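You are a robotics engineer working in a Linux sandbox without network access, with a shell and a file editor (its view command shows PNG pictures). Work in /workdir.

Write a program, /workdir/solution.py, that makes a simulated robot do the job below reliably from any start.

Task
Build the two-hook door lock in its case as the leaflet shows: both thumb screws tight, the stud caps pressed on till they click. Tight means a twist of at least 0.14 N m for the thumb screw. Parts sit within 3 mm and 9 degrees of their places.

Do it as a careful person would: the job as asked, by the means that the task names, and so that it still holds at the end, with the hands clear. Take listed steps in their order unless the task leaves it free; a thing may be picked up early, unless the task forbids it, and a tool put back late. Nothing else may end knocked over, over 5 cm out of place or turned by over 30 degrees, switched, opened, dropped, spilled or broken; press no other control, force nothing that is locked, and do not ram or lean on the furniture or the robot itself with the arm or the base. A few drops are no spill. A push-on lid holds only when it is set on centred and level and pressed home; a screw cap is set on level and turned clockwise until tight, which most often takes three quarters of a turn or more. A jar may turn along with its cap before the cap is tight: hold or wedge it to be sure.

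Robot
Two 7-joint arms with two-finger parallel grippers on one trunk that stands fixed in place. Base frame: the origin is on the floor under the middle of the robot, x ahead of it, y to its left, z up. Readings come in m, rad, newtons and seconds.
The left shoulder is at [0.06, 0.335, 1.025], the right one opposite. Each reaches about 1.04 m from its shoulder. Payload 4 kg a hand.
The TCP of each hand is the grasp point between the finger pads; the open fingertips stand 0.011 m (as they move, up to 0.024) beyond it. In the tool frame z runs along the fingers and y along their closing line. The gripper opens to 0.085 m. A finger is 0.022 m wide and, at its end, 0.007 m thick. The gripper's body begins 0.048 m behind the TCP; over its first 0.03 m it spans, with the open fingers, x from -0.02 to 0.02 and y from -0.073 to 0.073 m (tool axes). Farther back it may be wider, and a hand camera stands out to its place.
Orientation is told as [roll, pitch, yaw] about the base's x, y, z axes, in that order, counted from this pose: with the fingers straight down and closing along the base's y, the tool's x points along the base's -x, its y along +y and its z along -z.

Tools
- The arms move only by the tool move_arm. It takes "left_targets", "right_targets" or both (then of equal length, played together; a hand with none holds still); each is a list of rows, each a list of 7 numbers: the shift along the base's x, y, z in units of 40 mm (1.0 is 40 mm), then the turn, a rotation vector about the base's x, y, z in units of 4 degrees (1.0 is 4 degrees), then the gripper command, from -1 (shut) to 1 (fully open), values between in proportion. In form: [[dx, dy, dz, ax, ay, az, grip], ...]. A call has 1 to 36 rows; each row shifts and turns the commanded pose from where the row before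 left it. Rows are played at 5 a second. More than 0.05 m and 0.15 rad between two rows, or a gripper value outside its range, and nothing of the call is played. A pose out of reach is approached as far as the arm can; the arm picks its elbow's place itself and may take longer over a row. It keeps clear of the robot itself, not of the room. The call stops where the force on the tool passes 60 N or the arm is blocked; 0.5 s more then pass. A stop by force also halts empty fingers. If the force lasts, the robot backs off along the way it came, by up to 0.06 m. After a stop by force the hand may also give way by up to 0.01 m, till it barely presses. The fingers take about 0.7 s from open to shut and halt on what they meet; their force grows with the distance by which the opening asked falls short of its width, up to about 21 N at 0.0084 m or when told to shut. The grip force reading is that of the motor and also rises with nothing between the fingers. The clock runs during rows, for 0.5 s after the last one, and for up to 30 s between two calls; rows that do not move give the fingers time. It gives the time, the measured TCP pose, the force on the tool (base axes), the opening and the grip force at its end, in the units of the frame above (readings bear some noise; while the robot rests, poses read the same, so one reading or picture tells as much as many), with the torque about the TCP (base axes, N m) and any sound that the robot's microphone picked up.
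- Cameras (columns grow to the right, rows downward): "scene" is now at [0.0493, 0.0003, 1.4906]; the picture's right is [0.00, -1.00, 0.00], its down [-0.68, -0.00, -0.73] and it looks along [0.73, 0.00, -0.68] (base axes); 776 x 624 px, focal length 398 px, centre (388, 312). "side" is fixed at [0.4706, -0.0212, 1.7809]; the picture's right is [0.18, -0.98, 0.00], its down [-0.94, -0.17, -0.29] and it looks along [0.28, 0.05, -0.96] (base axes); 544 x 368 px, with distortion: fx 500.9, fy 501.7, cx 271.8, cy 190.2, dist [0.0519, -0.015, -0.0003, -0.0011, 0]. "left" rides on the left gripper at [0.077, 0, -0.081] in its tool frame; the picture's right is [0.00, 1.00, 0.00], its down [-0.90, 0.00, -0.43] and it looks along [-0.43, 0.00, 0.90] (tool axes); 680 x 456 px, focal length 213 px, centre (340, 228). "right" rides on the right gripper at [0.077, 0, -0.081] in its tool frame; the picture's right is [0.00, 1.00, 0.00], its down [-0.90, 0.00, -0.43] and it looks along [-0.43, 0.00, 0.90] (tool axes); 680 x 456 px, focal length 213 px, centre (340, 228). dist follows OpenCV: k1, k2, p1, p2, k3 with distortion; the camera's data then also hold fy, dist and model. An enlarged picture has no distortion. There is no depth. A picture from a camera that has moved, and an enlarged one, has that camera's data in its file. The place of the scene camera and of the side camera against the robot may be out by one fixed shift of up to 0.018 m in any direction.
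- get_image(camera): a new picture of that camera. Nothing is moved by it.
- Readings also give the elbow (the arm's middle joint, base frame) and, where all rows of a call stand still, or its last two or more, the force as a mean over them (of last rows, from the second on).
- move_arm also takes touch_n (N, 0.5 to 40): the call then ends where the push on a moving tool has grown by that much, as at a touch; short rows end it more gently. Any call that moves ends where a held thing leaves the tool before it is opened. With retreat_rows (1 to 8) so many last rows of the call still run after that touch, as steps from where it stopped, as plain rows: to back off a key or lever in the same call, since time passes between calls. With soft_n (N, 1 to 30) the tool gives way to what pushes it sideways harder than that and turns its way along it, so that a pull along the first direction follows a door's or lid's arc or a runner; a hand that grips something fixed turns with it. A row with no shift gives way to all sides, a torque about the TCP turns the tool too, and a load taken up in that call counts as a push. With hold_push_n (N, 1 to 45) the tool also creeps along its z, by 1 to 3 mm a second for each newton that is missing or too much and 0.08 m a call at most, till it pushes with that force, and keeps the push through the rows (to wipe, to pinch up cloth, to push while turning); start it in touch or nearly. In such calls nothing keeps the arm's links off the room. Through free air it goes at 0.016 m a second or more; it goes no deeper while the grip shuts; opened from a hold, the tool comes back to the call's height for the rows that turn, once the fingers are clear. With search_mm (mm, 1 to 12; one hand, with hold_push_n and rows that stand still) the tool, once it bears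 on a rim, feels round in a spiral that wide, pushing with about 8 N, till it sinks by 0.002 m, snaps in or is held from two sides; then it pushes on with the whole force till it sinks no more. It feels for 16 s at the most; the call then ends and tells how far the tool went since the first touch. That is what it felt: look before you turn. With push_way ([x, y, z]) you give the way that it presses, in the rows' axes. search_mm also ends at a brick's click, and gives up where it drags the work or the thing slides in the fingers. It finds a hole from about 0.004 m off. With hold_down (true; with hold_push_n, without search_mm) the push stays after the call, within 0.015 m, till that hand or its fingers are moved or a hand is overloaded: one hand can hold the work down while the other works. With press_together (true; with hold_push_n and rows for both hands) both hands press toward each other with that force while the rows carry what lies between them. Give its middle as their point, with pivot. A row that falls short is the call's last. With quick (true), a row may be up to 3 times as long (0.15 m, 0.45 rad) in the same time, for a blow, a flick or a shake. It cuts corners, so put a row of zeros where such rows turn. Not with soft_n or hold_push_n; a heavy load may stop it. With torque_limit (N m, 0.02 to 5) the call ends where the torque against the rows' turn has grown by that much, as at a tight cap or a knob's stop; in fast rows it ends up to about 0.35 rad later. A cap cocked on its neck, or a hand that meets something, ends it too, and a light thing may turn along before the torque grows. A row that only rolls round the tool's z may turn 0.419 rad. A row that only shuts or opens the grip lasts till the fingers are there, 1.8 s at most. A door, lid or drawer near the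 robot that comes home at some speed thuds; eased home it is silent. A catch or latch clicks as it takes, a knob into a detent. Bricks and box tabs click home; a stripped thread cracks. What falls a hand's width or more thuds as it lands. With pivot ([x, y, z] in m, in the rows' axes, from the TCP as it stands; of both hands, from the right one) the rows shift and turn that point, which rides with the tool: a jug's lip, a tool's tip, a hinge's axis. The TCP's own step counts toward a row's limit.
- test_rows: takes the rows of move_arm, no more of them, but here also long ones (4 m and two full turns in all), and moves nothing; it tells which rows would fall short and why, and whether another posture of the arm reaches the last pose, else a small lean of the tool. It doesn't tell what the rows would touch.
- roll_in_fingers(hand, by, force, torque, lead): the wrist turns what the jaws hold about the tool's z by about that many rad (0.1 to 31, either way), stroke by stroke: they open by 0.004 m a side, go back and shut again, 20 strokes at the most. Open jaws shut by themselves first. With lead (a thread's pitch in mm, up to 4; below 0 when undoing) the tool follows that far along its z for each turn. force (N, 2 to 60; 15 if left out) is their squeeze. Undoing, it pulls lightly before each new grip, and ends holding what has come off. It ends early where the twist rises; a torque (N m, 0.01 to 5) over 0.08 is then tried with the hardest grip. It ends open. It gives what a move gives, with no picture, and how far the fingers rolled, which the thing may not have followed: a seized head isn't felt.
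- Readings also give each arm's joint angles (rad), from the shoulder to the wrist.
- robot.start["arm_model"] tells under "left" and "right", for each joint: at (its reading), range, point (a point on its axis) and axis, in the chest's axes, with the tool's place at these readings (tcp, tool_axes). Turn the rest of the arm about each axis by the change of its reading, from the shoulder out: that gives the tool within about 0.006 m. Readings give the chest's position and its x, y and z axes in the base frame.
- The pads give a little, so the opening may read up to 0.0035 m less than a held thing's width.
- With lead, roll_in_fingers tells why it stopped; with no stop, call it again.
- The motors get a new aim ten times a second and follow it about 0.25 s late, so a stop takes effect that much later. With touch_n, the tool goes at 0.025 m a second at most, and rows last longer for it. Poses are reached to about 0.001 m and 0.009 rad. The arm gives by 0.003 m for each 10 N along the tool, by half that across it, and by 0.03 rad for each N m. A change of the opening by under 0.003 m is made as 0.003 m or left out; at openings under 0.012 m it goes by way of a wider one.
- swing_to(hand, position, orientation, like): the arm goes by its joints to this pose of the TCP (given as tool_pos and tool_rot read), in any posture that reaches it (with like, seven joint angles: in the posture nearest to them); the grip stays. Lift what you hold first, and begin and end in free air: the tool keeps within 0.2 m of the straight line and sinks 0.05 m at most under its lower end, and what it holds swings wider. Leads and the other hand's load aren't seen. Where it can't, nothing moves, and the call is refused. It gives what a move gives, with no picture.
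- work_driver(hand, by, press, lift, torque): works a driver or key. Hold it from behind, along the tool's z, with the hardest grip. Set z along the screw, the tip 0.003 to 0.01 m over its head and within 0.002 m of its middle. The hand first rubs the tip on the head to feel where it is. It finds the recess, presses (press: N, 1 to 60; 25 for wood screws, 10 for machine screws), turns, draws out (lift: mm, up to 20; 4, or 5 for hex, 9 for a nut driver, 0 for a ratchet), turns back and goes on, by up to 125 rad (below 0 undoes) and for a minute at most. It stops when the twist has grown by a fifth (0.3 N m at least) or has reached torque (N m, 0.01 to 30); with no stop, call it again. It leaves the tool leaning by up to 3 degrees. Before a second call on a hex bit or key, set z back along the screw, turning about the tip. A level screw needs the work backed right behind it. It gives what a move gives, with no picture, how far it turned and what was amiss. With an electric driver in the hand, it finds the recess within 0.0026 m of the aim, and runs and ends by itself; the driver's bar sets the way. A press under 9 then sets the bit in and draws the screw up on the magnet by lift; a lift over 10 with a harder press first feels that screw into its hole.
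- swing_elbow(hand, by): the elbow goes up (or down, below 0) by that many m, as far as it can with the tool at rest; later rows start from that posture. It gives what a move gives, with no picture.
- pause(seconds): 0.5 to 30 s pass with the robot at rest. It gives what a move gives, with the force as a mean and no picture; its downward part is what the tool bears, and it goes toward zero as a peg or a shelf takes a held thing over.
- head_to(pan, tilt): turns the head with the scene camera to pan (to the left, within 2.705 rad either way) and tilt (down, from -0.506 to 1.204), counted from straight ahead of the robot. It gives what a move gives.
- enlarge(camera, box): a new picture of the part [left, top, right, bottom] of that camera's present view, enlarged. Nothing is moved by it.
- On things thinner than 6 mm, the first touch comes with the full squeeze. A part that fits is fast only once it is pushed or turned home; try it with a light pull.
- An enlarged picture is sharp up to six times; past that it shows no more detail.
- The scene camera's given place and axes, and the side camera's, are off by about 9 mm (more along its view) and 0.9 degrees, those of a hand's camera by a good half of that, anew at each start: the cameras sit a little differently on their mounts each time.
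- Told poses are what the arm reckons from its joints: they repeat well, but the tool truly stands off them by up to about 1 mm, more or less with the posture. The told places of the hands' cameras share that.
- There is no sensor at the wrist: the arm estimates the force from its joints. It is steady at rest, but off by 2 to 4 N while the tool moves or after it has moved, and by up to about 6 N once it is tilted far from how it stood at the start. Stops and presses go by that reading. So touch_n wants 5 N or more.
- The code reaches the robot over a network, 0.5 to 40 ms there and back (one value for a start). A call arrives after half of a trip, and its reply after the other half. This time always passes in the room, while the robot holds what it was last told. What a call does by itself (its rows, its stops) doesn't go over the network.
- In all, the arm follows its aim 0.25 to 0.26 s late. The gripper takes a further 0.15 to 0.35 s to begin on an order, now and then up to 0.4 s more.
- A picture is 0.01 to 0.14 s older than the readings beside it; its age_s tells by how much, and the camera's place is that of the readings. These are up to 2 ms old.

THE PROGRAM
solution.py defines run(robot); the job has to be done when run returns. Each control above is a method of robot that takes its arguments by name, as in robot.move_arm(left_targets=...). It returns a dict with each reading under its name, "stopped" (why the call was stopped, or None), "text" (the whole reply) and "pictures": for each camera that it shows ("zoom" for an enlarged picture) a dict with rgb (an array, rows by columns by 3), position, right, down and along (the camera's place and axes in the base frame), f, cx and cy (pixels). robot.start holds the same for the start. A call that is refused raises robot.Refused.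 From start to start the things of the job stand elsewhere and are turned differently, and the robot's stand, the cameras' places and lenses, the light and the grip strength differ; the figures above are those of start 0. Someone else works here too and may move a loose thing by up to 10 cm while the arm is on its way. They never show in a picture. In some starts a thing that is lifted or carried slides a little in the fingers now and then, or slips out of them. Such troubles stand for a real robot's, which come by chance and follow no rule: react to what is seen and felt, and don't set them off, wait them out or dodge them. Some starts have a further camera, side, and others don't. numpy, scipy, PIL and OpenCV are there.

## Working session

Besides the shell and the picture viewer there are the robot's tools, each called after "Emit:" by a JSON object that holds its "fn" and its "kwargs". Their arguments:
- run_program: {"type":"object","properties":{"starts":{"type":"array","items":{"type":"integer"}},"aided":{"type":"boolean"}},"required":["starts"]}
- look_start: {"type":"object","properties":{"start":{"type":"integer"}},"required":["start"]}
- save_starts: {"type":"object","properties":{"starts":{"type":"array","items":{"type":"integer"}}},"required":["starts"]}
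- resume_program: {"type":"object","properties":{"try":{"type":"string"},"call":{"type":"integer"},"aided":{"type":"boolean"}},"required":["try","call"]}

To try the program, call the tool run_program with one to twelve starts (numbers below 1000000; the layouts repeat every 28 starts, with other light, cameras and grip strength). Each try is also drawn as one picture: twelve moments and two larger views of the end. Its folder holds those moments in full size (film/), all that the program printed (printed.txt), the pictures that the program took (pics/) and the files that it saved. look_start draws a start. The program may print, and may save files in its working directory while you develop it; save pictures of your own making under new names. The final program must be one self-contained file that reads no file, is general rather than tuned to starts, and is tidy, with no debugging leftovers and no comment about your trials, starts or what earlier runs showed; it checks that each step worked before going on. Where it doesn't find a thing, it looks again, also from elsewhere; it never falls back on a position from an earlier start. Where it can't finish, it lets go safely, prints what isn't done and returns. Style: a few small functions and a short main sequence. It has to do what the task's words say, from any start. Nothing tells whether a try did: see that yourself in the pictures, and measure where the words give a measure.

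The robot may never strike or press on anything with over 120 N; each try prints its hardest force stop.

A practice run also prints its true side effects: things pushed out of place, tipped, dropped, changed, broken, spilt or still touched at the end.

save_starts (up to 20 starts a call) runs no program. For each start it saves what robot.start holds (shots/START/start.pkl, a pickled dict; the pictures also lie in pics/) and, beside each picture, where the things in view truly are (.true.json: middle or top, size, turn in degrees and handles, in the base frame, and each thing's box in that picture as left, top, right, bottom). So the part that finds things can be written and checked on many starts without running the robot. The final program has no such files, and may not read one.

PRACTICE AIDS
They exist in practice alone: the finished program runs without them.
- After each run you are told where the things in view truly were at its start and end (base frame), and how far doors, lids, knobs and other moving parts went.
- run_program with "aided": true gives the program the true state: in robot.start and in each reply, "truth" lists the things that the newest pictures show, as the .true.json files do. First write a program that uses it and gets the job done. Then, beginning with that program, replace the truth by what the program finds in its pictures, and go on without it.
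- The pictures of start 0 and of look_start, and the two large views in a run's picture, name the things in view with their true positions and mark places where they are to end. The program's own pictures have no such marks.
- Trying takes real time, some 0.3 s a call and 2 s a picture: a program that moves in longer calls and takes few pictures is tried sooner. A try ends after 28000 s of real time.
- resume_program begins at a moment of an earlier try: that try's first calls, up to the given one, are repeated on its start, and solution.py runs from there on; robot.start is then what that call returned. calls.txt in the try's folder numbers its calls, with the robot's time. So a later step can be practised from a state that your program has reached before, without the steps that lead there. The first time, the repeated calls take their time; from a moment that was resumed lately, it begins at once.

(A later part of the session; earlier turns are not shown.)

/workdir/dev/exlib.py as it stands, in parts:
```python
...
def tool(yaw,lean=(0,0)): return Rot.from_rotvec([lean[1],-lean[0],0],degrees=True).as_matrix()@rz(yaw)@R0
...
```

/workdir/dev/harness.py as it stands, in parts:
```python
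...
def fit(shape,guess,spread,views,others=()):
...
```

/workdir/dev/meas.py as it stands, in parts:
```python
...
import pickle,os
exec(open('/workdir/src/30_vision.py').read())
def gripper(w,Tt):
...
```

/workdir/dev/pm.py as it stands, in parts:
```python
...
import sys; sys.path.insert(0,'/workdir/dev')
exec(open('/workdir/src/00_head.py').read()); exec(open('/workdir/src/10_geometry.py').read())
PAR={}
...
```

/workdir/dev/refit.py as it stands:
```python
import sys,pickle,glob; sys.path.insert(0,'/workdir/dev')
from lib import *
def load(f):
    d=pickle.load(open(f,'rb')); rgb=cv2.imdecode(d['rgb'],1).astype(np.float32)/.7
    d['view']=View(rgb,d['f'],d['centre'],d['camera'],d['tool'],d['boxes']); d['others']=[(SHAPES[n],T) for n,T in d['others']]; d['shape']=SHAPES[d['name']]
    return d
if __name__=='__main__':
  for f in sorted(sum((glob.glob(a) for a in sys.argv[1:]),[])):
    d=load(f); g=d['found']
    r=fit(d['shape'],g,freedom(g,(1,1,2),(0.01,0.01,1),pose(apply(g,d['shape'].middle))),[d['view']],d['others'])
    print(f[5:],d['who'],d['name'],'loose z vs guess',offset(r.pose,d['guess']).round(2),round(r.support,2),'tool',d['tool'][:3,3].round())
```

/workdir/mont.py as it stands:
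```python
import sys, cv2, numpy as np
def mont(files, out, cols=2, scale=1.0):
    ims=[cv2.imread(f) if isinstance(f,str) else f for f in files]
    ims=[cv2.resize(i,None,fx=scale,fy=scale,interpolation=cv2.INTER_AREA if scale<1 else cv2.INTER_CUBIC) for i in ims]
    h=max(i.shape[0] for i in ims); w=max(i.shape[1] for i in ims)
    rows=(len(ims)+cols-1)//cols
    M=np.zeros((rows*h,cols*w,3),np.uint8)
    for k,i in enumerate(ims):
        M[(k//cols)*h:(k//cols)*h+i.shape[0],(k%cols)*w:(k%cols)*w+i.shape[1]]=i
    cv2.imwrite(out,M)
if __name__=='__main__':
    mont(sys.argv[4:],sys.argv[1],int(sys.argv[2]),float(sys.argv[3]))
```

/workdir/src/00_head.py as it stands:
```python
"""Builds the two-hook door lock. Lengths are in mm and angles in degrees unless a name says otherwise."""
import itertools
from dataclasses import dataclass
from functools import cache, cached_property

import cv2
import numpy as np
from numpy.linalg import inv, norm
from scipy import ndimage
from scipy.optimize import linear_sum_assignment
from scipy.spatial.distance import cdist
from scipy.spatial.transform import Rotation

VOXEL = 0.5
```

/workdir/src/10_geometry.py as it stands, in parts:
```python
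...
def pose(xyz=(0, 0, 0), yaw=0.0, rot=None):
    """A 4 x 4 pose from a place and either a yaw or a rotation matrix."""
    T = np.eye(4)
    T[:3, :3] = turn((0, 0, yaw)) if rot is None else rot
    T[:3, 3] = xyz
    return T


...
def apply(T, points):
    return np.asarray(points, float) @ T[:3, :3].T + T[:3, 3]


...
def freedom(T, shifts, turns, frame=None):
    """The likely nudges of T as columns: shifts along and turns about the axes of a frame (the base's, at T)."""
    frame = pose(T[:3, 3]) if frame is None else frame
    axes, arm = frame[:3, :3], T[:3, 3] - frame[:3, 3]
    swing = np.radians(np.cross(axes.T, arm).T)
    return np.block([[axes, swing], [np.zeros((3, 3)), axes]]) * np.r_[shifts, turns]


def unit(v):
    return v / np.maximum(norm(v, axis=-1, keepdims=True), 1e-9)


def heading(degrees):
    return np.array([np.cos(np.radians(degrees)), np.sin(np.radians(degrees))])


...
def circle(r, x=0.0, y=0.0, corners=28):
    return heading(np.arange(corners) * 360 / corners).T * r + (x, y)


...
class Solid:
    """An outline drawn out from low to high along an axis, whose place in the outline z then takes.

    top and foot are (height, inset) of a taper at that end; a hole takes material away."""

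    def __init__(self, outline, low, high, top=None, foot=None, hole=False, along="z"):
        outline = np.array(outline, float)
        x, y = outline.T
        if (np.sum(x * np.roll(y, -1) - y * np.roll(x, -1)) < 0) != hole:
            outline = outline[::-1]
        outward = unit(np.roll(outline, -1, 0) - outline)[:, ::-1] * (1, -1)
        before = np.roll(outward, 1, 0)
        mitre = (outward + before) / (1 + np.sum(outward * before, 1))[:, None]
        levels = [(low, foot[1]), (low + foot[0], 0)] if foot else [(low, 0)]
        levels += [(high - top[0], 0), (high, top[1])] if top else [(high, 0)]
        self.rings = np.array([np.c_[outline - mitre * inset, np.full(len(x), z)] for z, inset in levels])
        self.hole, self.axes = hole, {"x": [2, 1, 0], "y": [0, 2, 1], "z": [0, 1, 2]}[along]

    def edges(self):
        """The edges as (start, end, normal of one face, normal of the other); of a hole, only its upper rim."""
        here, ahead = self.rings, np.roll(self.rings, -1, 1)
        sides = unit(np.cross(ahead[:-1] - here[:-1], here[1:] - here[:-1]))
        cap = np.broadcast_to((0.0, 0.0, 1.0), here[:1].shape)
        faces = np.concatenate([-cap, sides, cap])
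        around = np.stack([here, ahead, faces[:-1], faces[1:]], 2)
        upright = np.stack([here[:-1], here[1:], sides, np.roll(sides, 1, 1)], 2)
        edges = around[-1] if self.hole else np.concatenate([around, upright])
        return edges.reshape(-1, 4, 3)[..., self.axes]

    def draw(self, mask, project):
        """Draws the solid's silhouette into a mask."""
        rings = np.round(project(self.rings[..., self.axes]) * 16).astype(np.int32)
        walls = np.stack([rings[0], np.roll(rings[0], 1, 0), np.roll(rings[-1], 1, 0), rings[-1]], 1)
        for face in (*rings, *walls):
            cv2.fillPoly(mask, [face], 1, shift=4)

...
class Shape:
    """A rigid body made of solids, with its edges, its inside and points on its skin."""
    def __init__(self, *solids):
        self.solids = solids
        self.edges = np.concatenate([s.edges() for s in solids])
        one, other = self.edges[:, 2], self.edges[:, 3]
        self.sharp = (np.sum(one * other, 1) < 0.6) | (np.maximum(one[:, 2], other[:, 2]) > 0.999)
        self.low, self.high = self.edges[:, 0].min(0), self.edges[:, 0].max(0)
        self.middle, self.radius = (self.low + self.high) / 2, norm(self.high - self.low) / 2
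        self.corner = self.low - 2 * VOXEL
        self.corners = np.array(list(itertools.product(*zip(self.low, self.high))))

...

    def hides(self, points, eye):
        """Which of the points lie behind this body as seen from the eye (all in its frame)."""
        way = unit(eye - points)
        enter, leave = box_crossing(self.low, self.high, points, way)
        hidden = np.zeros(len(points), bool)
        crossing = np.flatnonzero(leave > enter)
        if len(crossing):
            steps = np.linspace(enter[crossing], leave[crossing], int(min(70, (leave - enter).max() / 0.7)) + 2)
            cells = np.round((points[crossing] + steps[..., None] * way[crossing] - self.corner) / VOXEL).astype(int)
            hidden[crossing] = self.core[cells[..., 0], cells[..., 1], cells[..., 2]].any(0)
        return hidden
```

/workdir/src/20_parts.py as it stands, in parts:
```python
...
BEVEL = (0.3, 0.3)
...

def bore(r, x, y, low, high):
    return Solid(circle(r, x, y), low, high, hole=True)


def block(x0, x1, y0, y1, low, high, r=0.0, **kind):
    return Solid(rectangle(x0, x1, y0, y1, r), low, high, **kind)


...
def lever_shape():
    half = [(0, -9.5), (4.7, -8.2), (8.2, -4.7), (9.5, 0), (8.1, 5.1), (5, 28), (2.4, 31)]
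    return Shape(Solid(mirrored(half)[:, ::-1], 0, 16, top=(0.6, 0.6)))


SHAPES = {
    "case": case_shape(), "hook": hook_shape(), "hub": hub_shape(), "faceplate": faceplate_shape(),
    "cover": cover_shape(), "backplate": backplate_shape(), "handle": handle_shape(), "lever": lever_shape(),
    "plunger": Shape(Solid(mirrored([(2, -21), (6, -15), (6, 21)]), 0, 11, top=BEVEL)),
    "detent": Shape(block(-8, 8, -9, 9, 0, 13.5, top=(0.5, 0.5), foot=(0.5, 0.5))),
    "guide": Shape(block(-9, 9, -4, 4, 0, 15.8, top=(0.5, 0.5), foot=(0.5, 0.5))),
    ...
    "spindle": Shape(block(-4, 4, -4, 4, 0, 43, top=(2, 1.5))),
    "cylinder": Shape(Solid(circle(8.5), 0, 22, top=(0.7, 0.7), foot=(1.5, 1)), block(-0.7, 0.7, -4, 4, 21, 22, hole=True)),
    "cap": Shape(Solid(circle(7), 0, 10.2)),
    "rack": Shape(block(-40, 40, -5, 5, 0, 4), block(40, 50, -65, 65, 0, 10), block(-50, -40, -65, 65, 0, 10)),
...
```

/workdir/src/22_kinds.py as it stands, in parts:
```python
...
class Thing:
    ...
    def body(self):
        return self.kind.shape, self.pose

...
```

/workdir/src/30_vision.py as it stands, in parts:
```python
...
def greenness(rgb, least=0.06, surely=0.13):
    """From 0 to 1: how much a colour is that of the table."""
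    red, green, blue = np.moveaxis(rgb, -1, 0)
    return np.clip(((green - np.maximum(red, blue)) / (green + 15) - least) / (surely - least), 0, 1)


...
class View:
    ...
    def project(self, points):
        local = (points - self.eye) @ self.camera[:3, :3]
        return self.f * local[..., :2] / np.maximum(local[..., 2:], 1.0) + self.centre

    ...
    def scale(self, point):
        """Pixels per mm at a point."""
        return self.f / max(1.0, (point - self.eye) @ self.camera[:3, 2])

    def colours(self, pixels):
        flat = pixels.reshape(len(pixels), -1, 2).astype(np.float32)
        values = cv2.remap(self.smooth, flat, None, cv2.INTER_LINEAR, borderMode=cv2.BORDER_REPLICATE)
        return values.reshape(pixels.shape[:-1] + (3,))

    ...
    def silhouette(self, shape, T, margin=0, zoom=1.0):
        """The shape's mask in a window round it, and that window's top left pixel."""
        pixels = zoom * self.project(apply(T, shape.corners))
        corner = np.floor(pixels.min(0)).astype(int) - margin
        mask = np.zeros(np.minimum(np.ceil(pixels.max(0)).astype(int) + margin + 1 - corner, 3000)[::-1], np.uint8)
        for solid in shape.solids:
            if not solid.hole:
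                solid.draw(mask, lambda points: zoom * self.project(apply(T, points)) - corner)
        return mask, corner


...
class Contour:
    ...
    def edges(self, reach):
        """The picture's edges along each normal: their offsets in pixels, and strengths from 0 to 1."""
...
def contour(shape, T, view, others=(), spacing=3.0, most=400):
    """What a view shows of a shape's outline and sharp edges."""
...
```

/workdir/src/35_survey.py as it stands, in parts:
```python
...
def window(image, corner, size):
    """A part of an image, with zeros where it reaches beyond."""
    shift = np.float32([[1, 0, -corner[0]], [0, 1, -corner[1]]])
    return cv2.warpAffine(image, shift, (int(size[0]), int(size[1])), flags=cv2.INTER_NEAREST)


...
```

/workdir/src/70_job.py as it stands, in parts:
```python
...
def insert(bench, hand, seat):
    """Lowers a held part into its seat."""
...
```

```bash
cd /workdir; cat > tmp/t1.py <<'E'
import sys; sys.path.insert(0,'/workdir/dev')
from refit import *
import collections
st=collections.defaultdict(list)
for f in sorted(glob.glob('/workdir/runs/012_start*/f*.pkl')):
    d=load(f); v=d['view']; c=contour(d['shape'],d['found'],v,d['others'])
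    if not len(c.points): continue
    o=c.outline; px=v.project(c.points[o])-c.normals[o]*max(3,0.8*v.scale(c.points.mean(0)))
    bare=greenness(v.colours(px[:,None]))[:,0].mean()
    st[d['name'],d['who']].append(round(float(bare),2))
for k in sorted(st): print(k,st[k])
d=load('/workdir/runs/012_start1/f004.pkl'); v=d['view']; g=d['guess']; pinch=v.tool@pose((0,0,19))
r=fit(d['shape'],g,freedom(g,(3,.3,3),(.5,6,2),pinch),[v])
cv2.imwrite('/workdir/tmp/a.png',cv2.resize(np.hstack([draw(v,[(d['shape'],T)])[:,260:420] for T in (d['found'],r.pose)]),None,fx=2.4,fy=2.4))
E
python tmp/t1.py
```

```text
('backplate', 'fit_part') [0.0, 0.0]
('backplate', 'locate') [0.0, 0.0]
('backplate', 'locate_in_hand') [0.0, 0.0]
('bar', 'fit_part') [0.0, 0.0, 0.0, 0.0]
('bar', 'locate') [0.0, 0.0, 0.0, 0.0]
('bar', 'locate_in_hand') [0.0, 0.0, 0.0, 0.0]
('cap', 'fit_part') [0.0, 0.0, 0.0, 0.02]
('cap', 'locate') [0.08, 0.0, 0.09, 0.06, 0.33, 0.12]
('cap', 'locate_in_hand') [0.02, 0.0, 0.03, 0.04, 0.32, 0.0, 0.0, 0.4, 0.07, 0.12]
('case', 'locate') [0.0, 0.0, 0.0, 0.0]
('case', 'locate_in_hand') [0.0, 0.0, 0.0, 0.0]
('case', 'locate_lock') [0.08, 0.02, 0.0, 0.0, 0.01, 0.01, 0.16, 0.1, 0.0, 0.0, 0.02, 0.02, 0.02, 0.03, 0.02, 0.03, 0.03, 0.02, 0.02, 0.0, 0.0, 0.0, 0.0, 0.0, 0.0, 0.03, 0.02, 0.0, 0.0, 0.01, 0.01, 0.01, 0.01, 0.0, 0.0, 0.02, 0.02, 0.01, 0.01, 0.0, 0.0, 0.0, 0.0, 0.01, 0.0, 0.03, 0.03, 0.23, 0.21, 0.16, 0.17, 0.2, 0.21, 0.01, 0.01, 0.01, 0.01, 0.03, 0.02, 0.01, 0.0, 0.0, 0.0, 0.0, 0.0, 0.0, 0.0, 0.22, 0.21, 0.21, 0.2, 0.2, 0.19, 0.19, 0.18, 0.0, 0.0, 0.26, 0.23, 0.24, 0.24, 0.0, 0.0, 0.0, 0.0, 0.0, 0.01]
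('cover', 'fit_part') [0.0, 0.0, 0.0]
('cover', 'locate') [0.0, 0.0, 0.0, 0.01, 0.0]
('cover', 'locate_in_hand') [0.0, 0.0, 0.0]
('cover', 'locate_lock') [0.0, 0.0, 0.0, 0.0, 0.0, 0.0, 0.0, 0.0, 0.0, 0.0, 0.0, 0.0, 0.0, 0.0, 0.0, 0.0, 0.0, 0.0, 0.0, 0.0, 0.02, 0.01, 0.02, 0.02, 0.0, 0.0, 0.0, 0.0, 0.0, 0.0, 0.04, 0.02, 0.0, 0.0, 0.0, 0.0, 0.0, 0.0, 0.0, 0.0, 0.01, 0.0]
('cylinder', 'fit_part') [0.0, 0.0]
('cylinder', 'locate') [0.0, 0.0]
('cylinder', 'locate_in_hand') [0.0, 0.0]
('detent', 'fit_part') [0.0, 0.0, 0.0, 0.0]
('detent', 'locate') [0.0, 0.0, 0.0, 0.0, 0.0]
('detent', 'locate_in_hand') [0.0, 0.0, 0.0, 0.0]
('faceplate', 'fit_part') [0.0, 0.0, 0.0, 0.01]
('faceplate', 'locate') [0.01, 0.0, 0.44, 0.01, 0.01, 0.01, 1.0, 0.01]
('faceplate', 'locate_in_hand') [0.0, 0.0, 0.0, 0.0, 0.27, 0.0, 0.0, 0.0, 0.0]
('guide', 'fit_part') [0.0, 0.0, 0.0, 0.0, 0.0, 0.0, 0.0, 0.0]
('guide', 'locate') [0.0, 0.0, 0.0, 0.02, 0.0, 0.0, 0.0, 0.0, 0.0, 0.0]
('guide', 'locate_in_hand') [0.0, 0.02, 0.0, 0.41, 0.0, 0.0, 0.0, 0.0, 0.0, 0.0, 0.0, 0.0]
('handle', 'fit_part') [0.0, 0.0]
('handle', 'locate') [0.0, 0.0]
('handle', 'locate_in_hand') [0.0, 0.0]
('hook', 'fit_part') [0.13, 0.09, 0.09, 0.0, 0.09, 0.08, 0.04, 0.04]
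('hook', 'locate') [0.15, 0.08, 0.08, 0.14, 0.03, 0.02, 0.18, 0.14, 0.11, 0.12, 0.07]
('hook', 'locate_in_hand') [0.1, 0.14, 0.38, 0.11, 0.13, 0.33, 0.12, 0.16, 0.13, 0.12, 0.02, 0.15, 0.12, 0.09, 0.08, 0.09]
('hub', 'fit_part') [0.0, 0.0, 0.01, 0.0]
('hub', 'locate') [0.01, 0.01, 0.0, 0.0, 0.01]
('hub', 'locate_in_hand') [0.0, 0.0, 0.01, 0.0]
('lever', 'fit_part') [0.0, 0.0]
('lever', 'locate') [0.09, 0.15]
('lever', 'locate_in_hand') [0.02, 0.0]
('plunger', 'fit_part') [0.0, 0.01, 0.0, 0.0]
('plunger', 'locate') [0.0, 0.02, 0.0, 0.0]
('plunger', 'locate_in_hand') [0.0, 0.0, 0.0, 0.0]
('screw', 'fit_part') [0.0, 0.0, 0.0, 0.0, 0.0]
('screw', 'locate') [0.0, 0.47, 0.0, 0.0, 0.0, 0.0]
('screw', 'locate_in_hand') [0.0, 0.0, 0.0, 0.0, 0.0]
('spindle', 'fit_part') [0.0, 0.0]
('spindle', 'locate') [0.0, 0.01]
('spindle', 'locate_in_hand') [0.02, 0.09]
```

View /workdir/tmp/a.png

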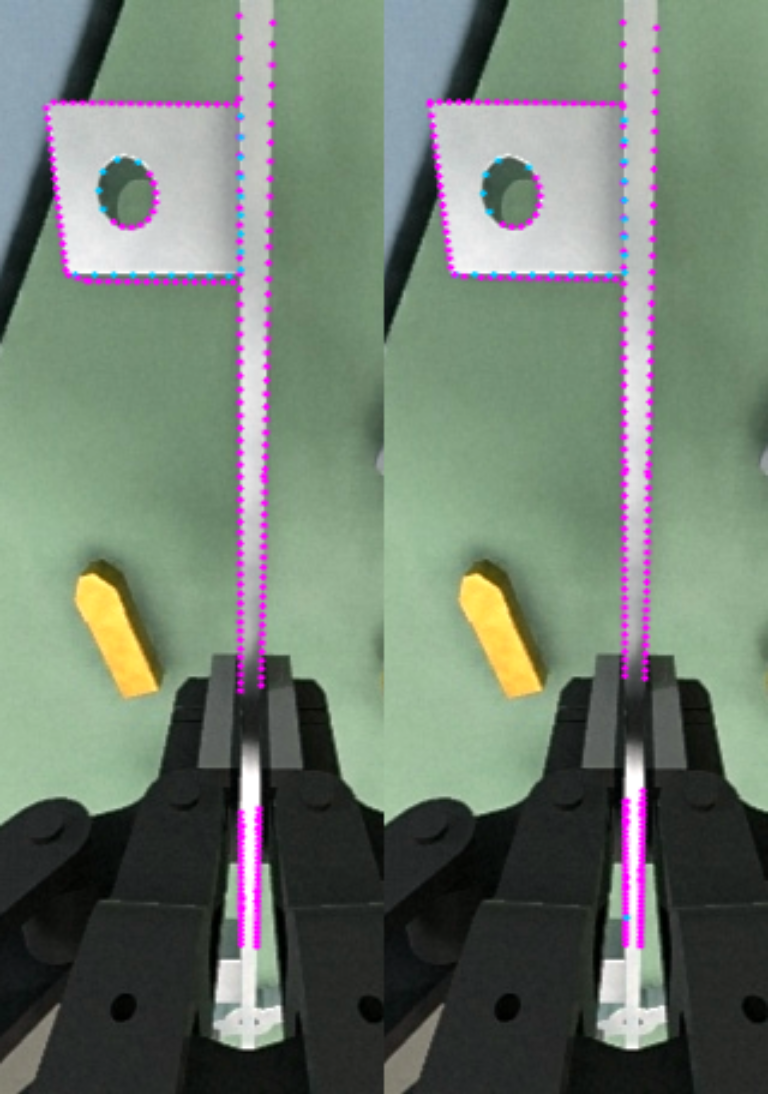

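```bash
cd /workdir; cat > tmp/t2.py <<'E'
import sys; sys.path.insert(0,'/workdir/dev')
from refit import *
out=[]
for f in ['3/f010','3/f012','3/f005','3/f006','3/f077','3/f062','3/f016','4/f003','3/f087']:
    d=load(f'/workdir/runs/012_start{f}.pkl'); v=d['view']; c=v.project(apply(d['found'],d['shape'].middle)).astype(int)
    im=draw(v,[(d['shape'],d['found'])],r=8); im=window(im,c-(200,200),(400,400)); cv2.putText(im,d['name']+' '+d['who'],(4,16),0,.55,(0,0,255),2); out.append(im)
cv2.imwrite('/workdir/tmp/a.png',np.vstack([np.hstack(out[k:k+3]) for k in (0,3,6)]))
E
python tmp/t2.py
```

```text
(no output)
```

View /workdir/tmp/a.png

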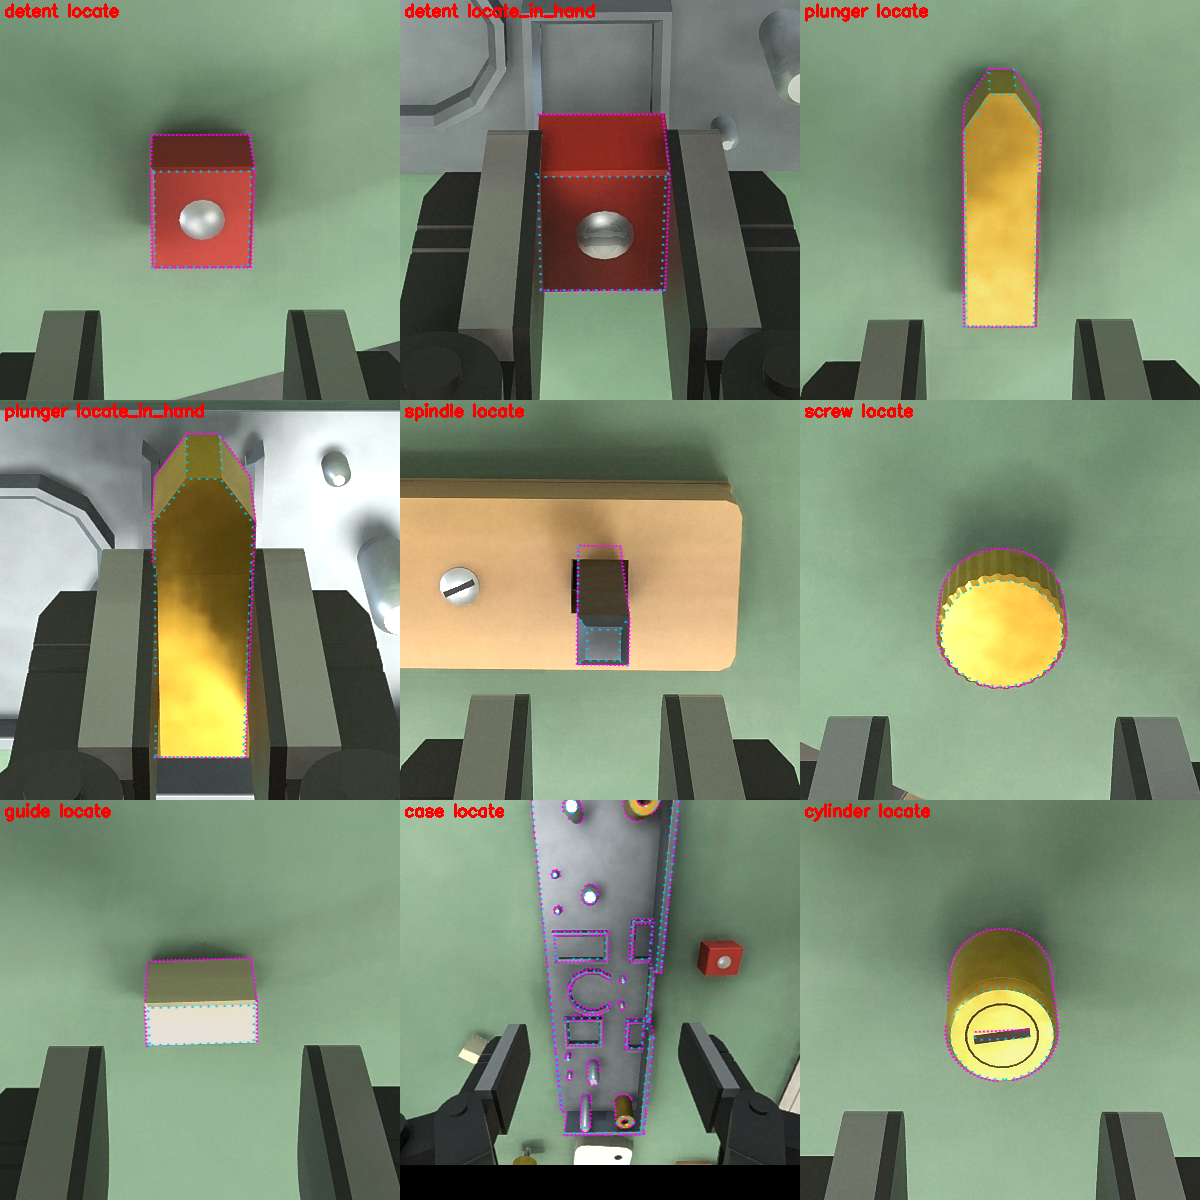

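```bash
cd /workdir; cp -r src tmp/src_v1
python - <<'E'
import re
def sub(f,a,b,n=1):
    s=open(f).read(); assert s.count(a)>=1,(f,a); open(f,'w').write(s.replace(a,b) if n==0 else s.replace(a,b,n))
g='src/10_geometry.py'
sub(g,'''    top and foot are (height, inset) of a taper at that end; a hole takes material away."""

    def __init__(self, outline, low, high, top=None, foot=None, hole=False, along="z"):''','''    top and foot are (height, inset) of a taper at that end; a hole takes material away and shows one rim."""

    def __init__(self, outline, low, high, top=None, foot=None, hole=False, rim=UPPER, along="z"):''')
sub(g,'''        self.hole, self.axes = hole, {''','''        self.hole, self.rim, self.axes = hole, rim, {''')
sub(g,'''normal of the other); of a hole, only its upper rim."""''','''normal of the other)."""''')
sub(g,'around[-1] if self.hole','around[self.rim] if self.hole')
sub(g,'''        self.solids = solids
        self.edges = np.concatenate([s.edges() for s in solids])
        one, other = self.edges[:, 2], self.edges[:, 3]
''','''        self.solids = solids
        self.measure(np.concatenate([solid.edges() for solid in solids]))

    def measure(self, edges):
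        self.edges, one, other = edges, edges[:, 2], edges[:, 3]
''')
sub(g,'''    def hides(self, points, eye):''','''    def draw(self, mask, T, project):
        for solid in self.solids:
            if not solid.hole:
                solid.draw(mask, lambda points: project(apply(T, points)))

    def hides(self, points, eye):''')
open(g,'a').write('''

class Assembly(Shape):
    """Several (shape, pose) pairs taken as one body."""

    def __init__(self, bodies):
        self.bodies = bodies
        self.measure(np.concatenate([shape.edges @ T[:3, :3].T + np.outer((1, 1, 0, 0), T[:3, 3]) for shape, T in bodies]))
        self.skin = np.concatenate([apply(T, shape.skin) for shape, T in bodies])

    def draw(self, mask, T, project):
        for shape, place in self.bodies:
            shape.draw(mask, T @ place, project)

    def hides(self, points, eye):
        return np.any([shape.hides(apply(inv(T), points), apply(inv(T), eye)) for shape, T in self.bodies], 0)
''')
sub('src/00_head.py','VOXEL = 0.5','VOXEL = 0.5\nLOWER, UPPER = 0, -1')
p='src/20_parts.py'
sub(p,'''def bore(r, x, y, low, high):
    return Solid(circle(r, x, y), low, high, hole=True)''','''def bore(r, x, y, low, high, rim=UPPER):
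    return Solid(circle(r, x, y), low, high, hole=True, rim=rim)''')
sub(p,'''0, 16, top=(0.6, 0.6)))''','''0, 16, top=(0.6, 0.6)),
                 block(-4.5, 4.5, -4.5, 4.5, 0, 13, hole=True, rim=LOWER))''')
sub(p,'''Shape(block(-8, 8, -9, 9, 0, 13.5, top=(0.5, 0.5), foot=(0.5, 0.5)))''','''Shape(block(-8, 8, -9, 9, 0, 13.2, top=BEVEL, foot=(0.5, 0.5)), bore(3.6, 0, 0, 13, 13.2))''')
sub(p,'''foot=(1.5, 1)), block(-0.7, 0.7, -4, 4, 21, 22, hole=True)),''','''foot=(1.5, 1)), bore(5.5, 0, 0, 21.8, 22),
                      block(-0.7, 0.7, -4.3, 4.3, 21, 22, hole=True)),''')
sub(p,'''Shape(Solid(circle(7), 0, 10.2))''','''Shape(Solid(circle(7), 0, 10.2), bore(3.5, 0, 0, 0, 8, LOWER))''')
v='src/30_vision.py'
sub(v,'''        for solid in shape.solids:
            if not solid.hole:
                solid.draw(mask, lambda points: zoom * self.project(apply(T, points)) - corner)
''','''        shape.draw(mask, T, lambda points: zoom * self.project(points) - corner)
''')
E
cat > tmp/t3.py <<'E'
import sys; sys.path.insert(0,'/workdir/dev')
from lib import *
from scipy.spatial import ConvexHull
for n in 'plunger detent guide hub hook screw spindle lever cylinder handle cap faceplate'.split():
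    s=SHAPES[n]; V=s.edges[:,0]; H=ConvexHull(V); c=np.argwhere(s.filled).mean(0)*VOXEL+s.corner
    N=np.unique(H.equations[:,:3].round(3),axis=0); out=[]
    h=lambda d: ((V-c)@d.T).max(0)
    for d in N:
        a=unit(np.cross(d,(.3,.5,.81))); b=np.cross(d,a); worst=[]
        for ang in (3,6,12,20,30):
            ring=np.cos(np.radians(ang))*d+np.sin(np.radians(ang))*(heading(np.arange(0,360,10)).T@np.array([a,b]))
            worst.append(h(ring).min()-h(d))
        if worst[0]>-0.03 and (n not in('screw','cylinder','cap') or abs(d[1])<.12 and d[0]>=0): out.append((d.round(2).tolist(),round(h(d),1),round(max(worst),1)))
    print(n,c.round(1),sorted(out,key=lambda o:-o[2])[:9])
E
python tmp/t3.py 2>&1 | sed 's/np.float64//g'
```

```text
plunger [0.  1.  5.5] [([-0.0, -0.0, -1.0], (5.5), (2.4)), ([-0.0, 0.0, 1.0], (5.5), (2.2)), ([-1.0, 0.0, -0.0], (6.0), (2.1)), ([1.0, 0.0, 0.0], (6.0), (2.1)), ([-0.0, 1.0, 0.0], (20.0), (0.7)), ([0.0, -1.0, 0.0], (22.0), (0.1)), ([0.71, -0.0, 0.71], (7.9), (0.1)), ([-0.71, -0.0, 0.71], (7.9), (0.0))]
detent [-0.  -0.   6.5] [([-0.0, -0.0, -1.0], (6.5), (3.0)), ([0.0, -0.0, 1.0], (6.7), (3.0)), ([-1.0, 0.0, 0.0], (8.0), (2.0)), ([1.0, 0.0, 0.0], (8.0), (2.0)), ([-0.0, -1.0, 0.0], (9.0), (1.8)), ([-0.0, 1.0, 0.0], (9.0), (1.8)), ([-0.71, -0.0, -0.71], (9.9), (-0.0)), ([-0.71, -0.0, 0.71], (10.2), (-0.0)), ([0.71, 0.0, 0.71], (10.2), (-0.0))]
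guide [0. 0. 8.] [([-0.0, -1.0, -0.0], (4.0), (3.1)), ([-0.0, 1.0, 0.0], (4.0), (3.1)), ([-1.0, 0.0, 0.0], (9.0), (0.9)), ([1.0, 0.0, 0.0], (9.0), (0.9)), ([-0.0, 0.0, -1.0], (8.0), (0.8)), ([0.0, 0.0, 1.0], (7.8), (0.8)), ([-0.71, -0.0, -0.71], (11.7), (-0.0)), ([0.71, -0.0, -0.71], (11.7), (-0.0)), ([0.71, -0.0, 0.71], (11.5), (-0.0))]
hub [0.  4.7 4.8] [([-0.0, -0.0, -1.0], (4.8), (4.5)), ([-0.0, -0.28, 0.96], (8.6), (1.4)), ([0.03, -0.28, 0.96], (8.7), (1.4)), ([-0.03, -0.28, 0.96], (8.7), (1.3)), ([-0.1, -0.28, 0.96], (8.7), (1.1)), ([-0.09, -0.28, 0.96], (8.7), (1.1)), ([0.09, -0.28, 0.96], (8.7), (1.1)), ([0.1, -0.28, 0.96], (8.7), (1.1)), ([-0.93, 0.37, 0.0], (10.1), (0.9))]
hook [  2.4 -15.1   4.6] [([-0.0, -0.0, -1.0], (4.6), (5.3)), ([-0.01, -0.13, 0.99], (8.4), (2.5)), ([-0.06, -0.13, 0.99], (8.4), (2.3)), ([-0.05, -0.13, 0.99], (8.4), (2.3)), ([0.01, -0.13, 0.99], (8.4), (2.3)), ([-0.24, -0.12, 0.96], (8.9), (2.2)), ([0.96, 0.28, 0.0], (13.1), (1.0)), ([-0.99, -0.14, 0.0], (11.5), (0.8)), ([0.11, -0.99, -0.0], (31.9), (0.1))]
screw [ 0.  -0.  15.7] [([0.0, -0.0, 1.0], (6.3), (3.7)), ([0.99, -0.11, -0.0], (9.8), (0.2)), ([-0.0, 0.0, -1.0], (15.7), (0.1)), ([0.84, 0.09, -0.54], (10.2), (0.1)), ([0.99, 0.11, 0.0], (9.8), (0.1)), ([0.84, -0.09, -0.54], (10.1), (0.0))]
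spindle [ 0.   0.  21.1] [([-1.0, 0.0, 0.0], (4.0), (1.8)), ([1.0, 0.0, 0.0], (4.0), (1.8)), ([-0.0, -1.0, -0.0], (4.0), (1.5)), ([-0.0, 1.0, 0.0], (4.0), (1.5)), ([0.0, 0.0, -1.0], (21.1), (0.4)), ([0.0, 0.0, 1.0], (21.9), (0.1))]
lever [10.9 -0.   8.2] [([0.16, -0.99, -0.0], (7.6), (3.1)), ([0.16, 0.99, -0.0], (7.7), (3.1)), ([-0.0, -0.0, -1.0], (8.2), (2.7)), ([0.0, 0.0, 1.0], (7.8), (2.5)), ([1.0, 0.0, 0.0], (20.1), (0.2)), ([-0.96, 0.27, -0.0], (19.7), (-0.0)), ([0.11, -0.69, 0.72], (10.5), (0.0)), ([0.11, 0.69, 0.72], (10.5), (0.0)), ([0.11, -0.7, 0.71], (10.5), (0.0))]
cylinder [ 0.  -0.  10.8] [([-0.0, -0.0, 1.0], (11.2), (2.4)), ([0.0, 0.0, -1.0], (10.8), (2.3)), ([0.99, -0.11, 0.0], (8.4), (0.3)), ([0.99, 0.11, -0.0], (8.4), (0.1))]
handle [ 0.  -0.  23.1] [([0.0, 1.0, 0.06], (8.0), (7.9)), ([-0.0, -1.0, 0.06], (8.0), (7.7)), ([0.0, 0.0, -1.0], (23.1), (2.0)), ([0.0, 0.0, 1.0], (18.7), (1.1))]
cap [-0.  -0.   5.2] [([0.0, 0.0, -1.0], (5.2), (2.8)), ([0.0, -0.0, 1.0], (5.0), (2.8)), ([0.99, -0.11, 0.0], (7.0), (0.2)), ([0.99, 0.11, -0.0], (7.0), (0.0))]
faceplate [  0.7 -12.2   8.1] [([0.0, 0.22, 0.97], (8.8), (7.9)), ([-0.0, -0.0, -1.0], (8.1), (3.9)), ([-0.0, -1.0, -0.0], (7.8), (3.4)), ([-0.0, 1.0, -0.0], (22.2), (0.4))]
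```

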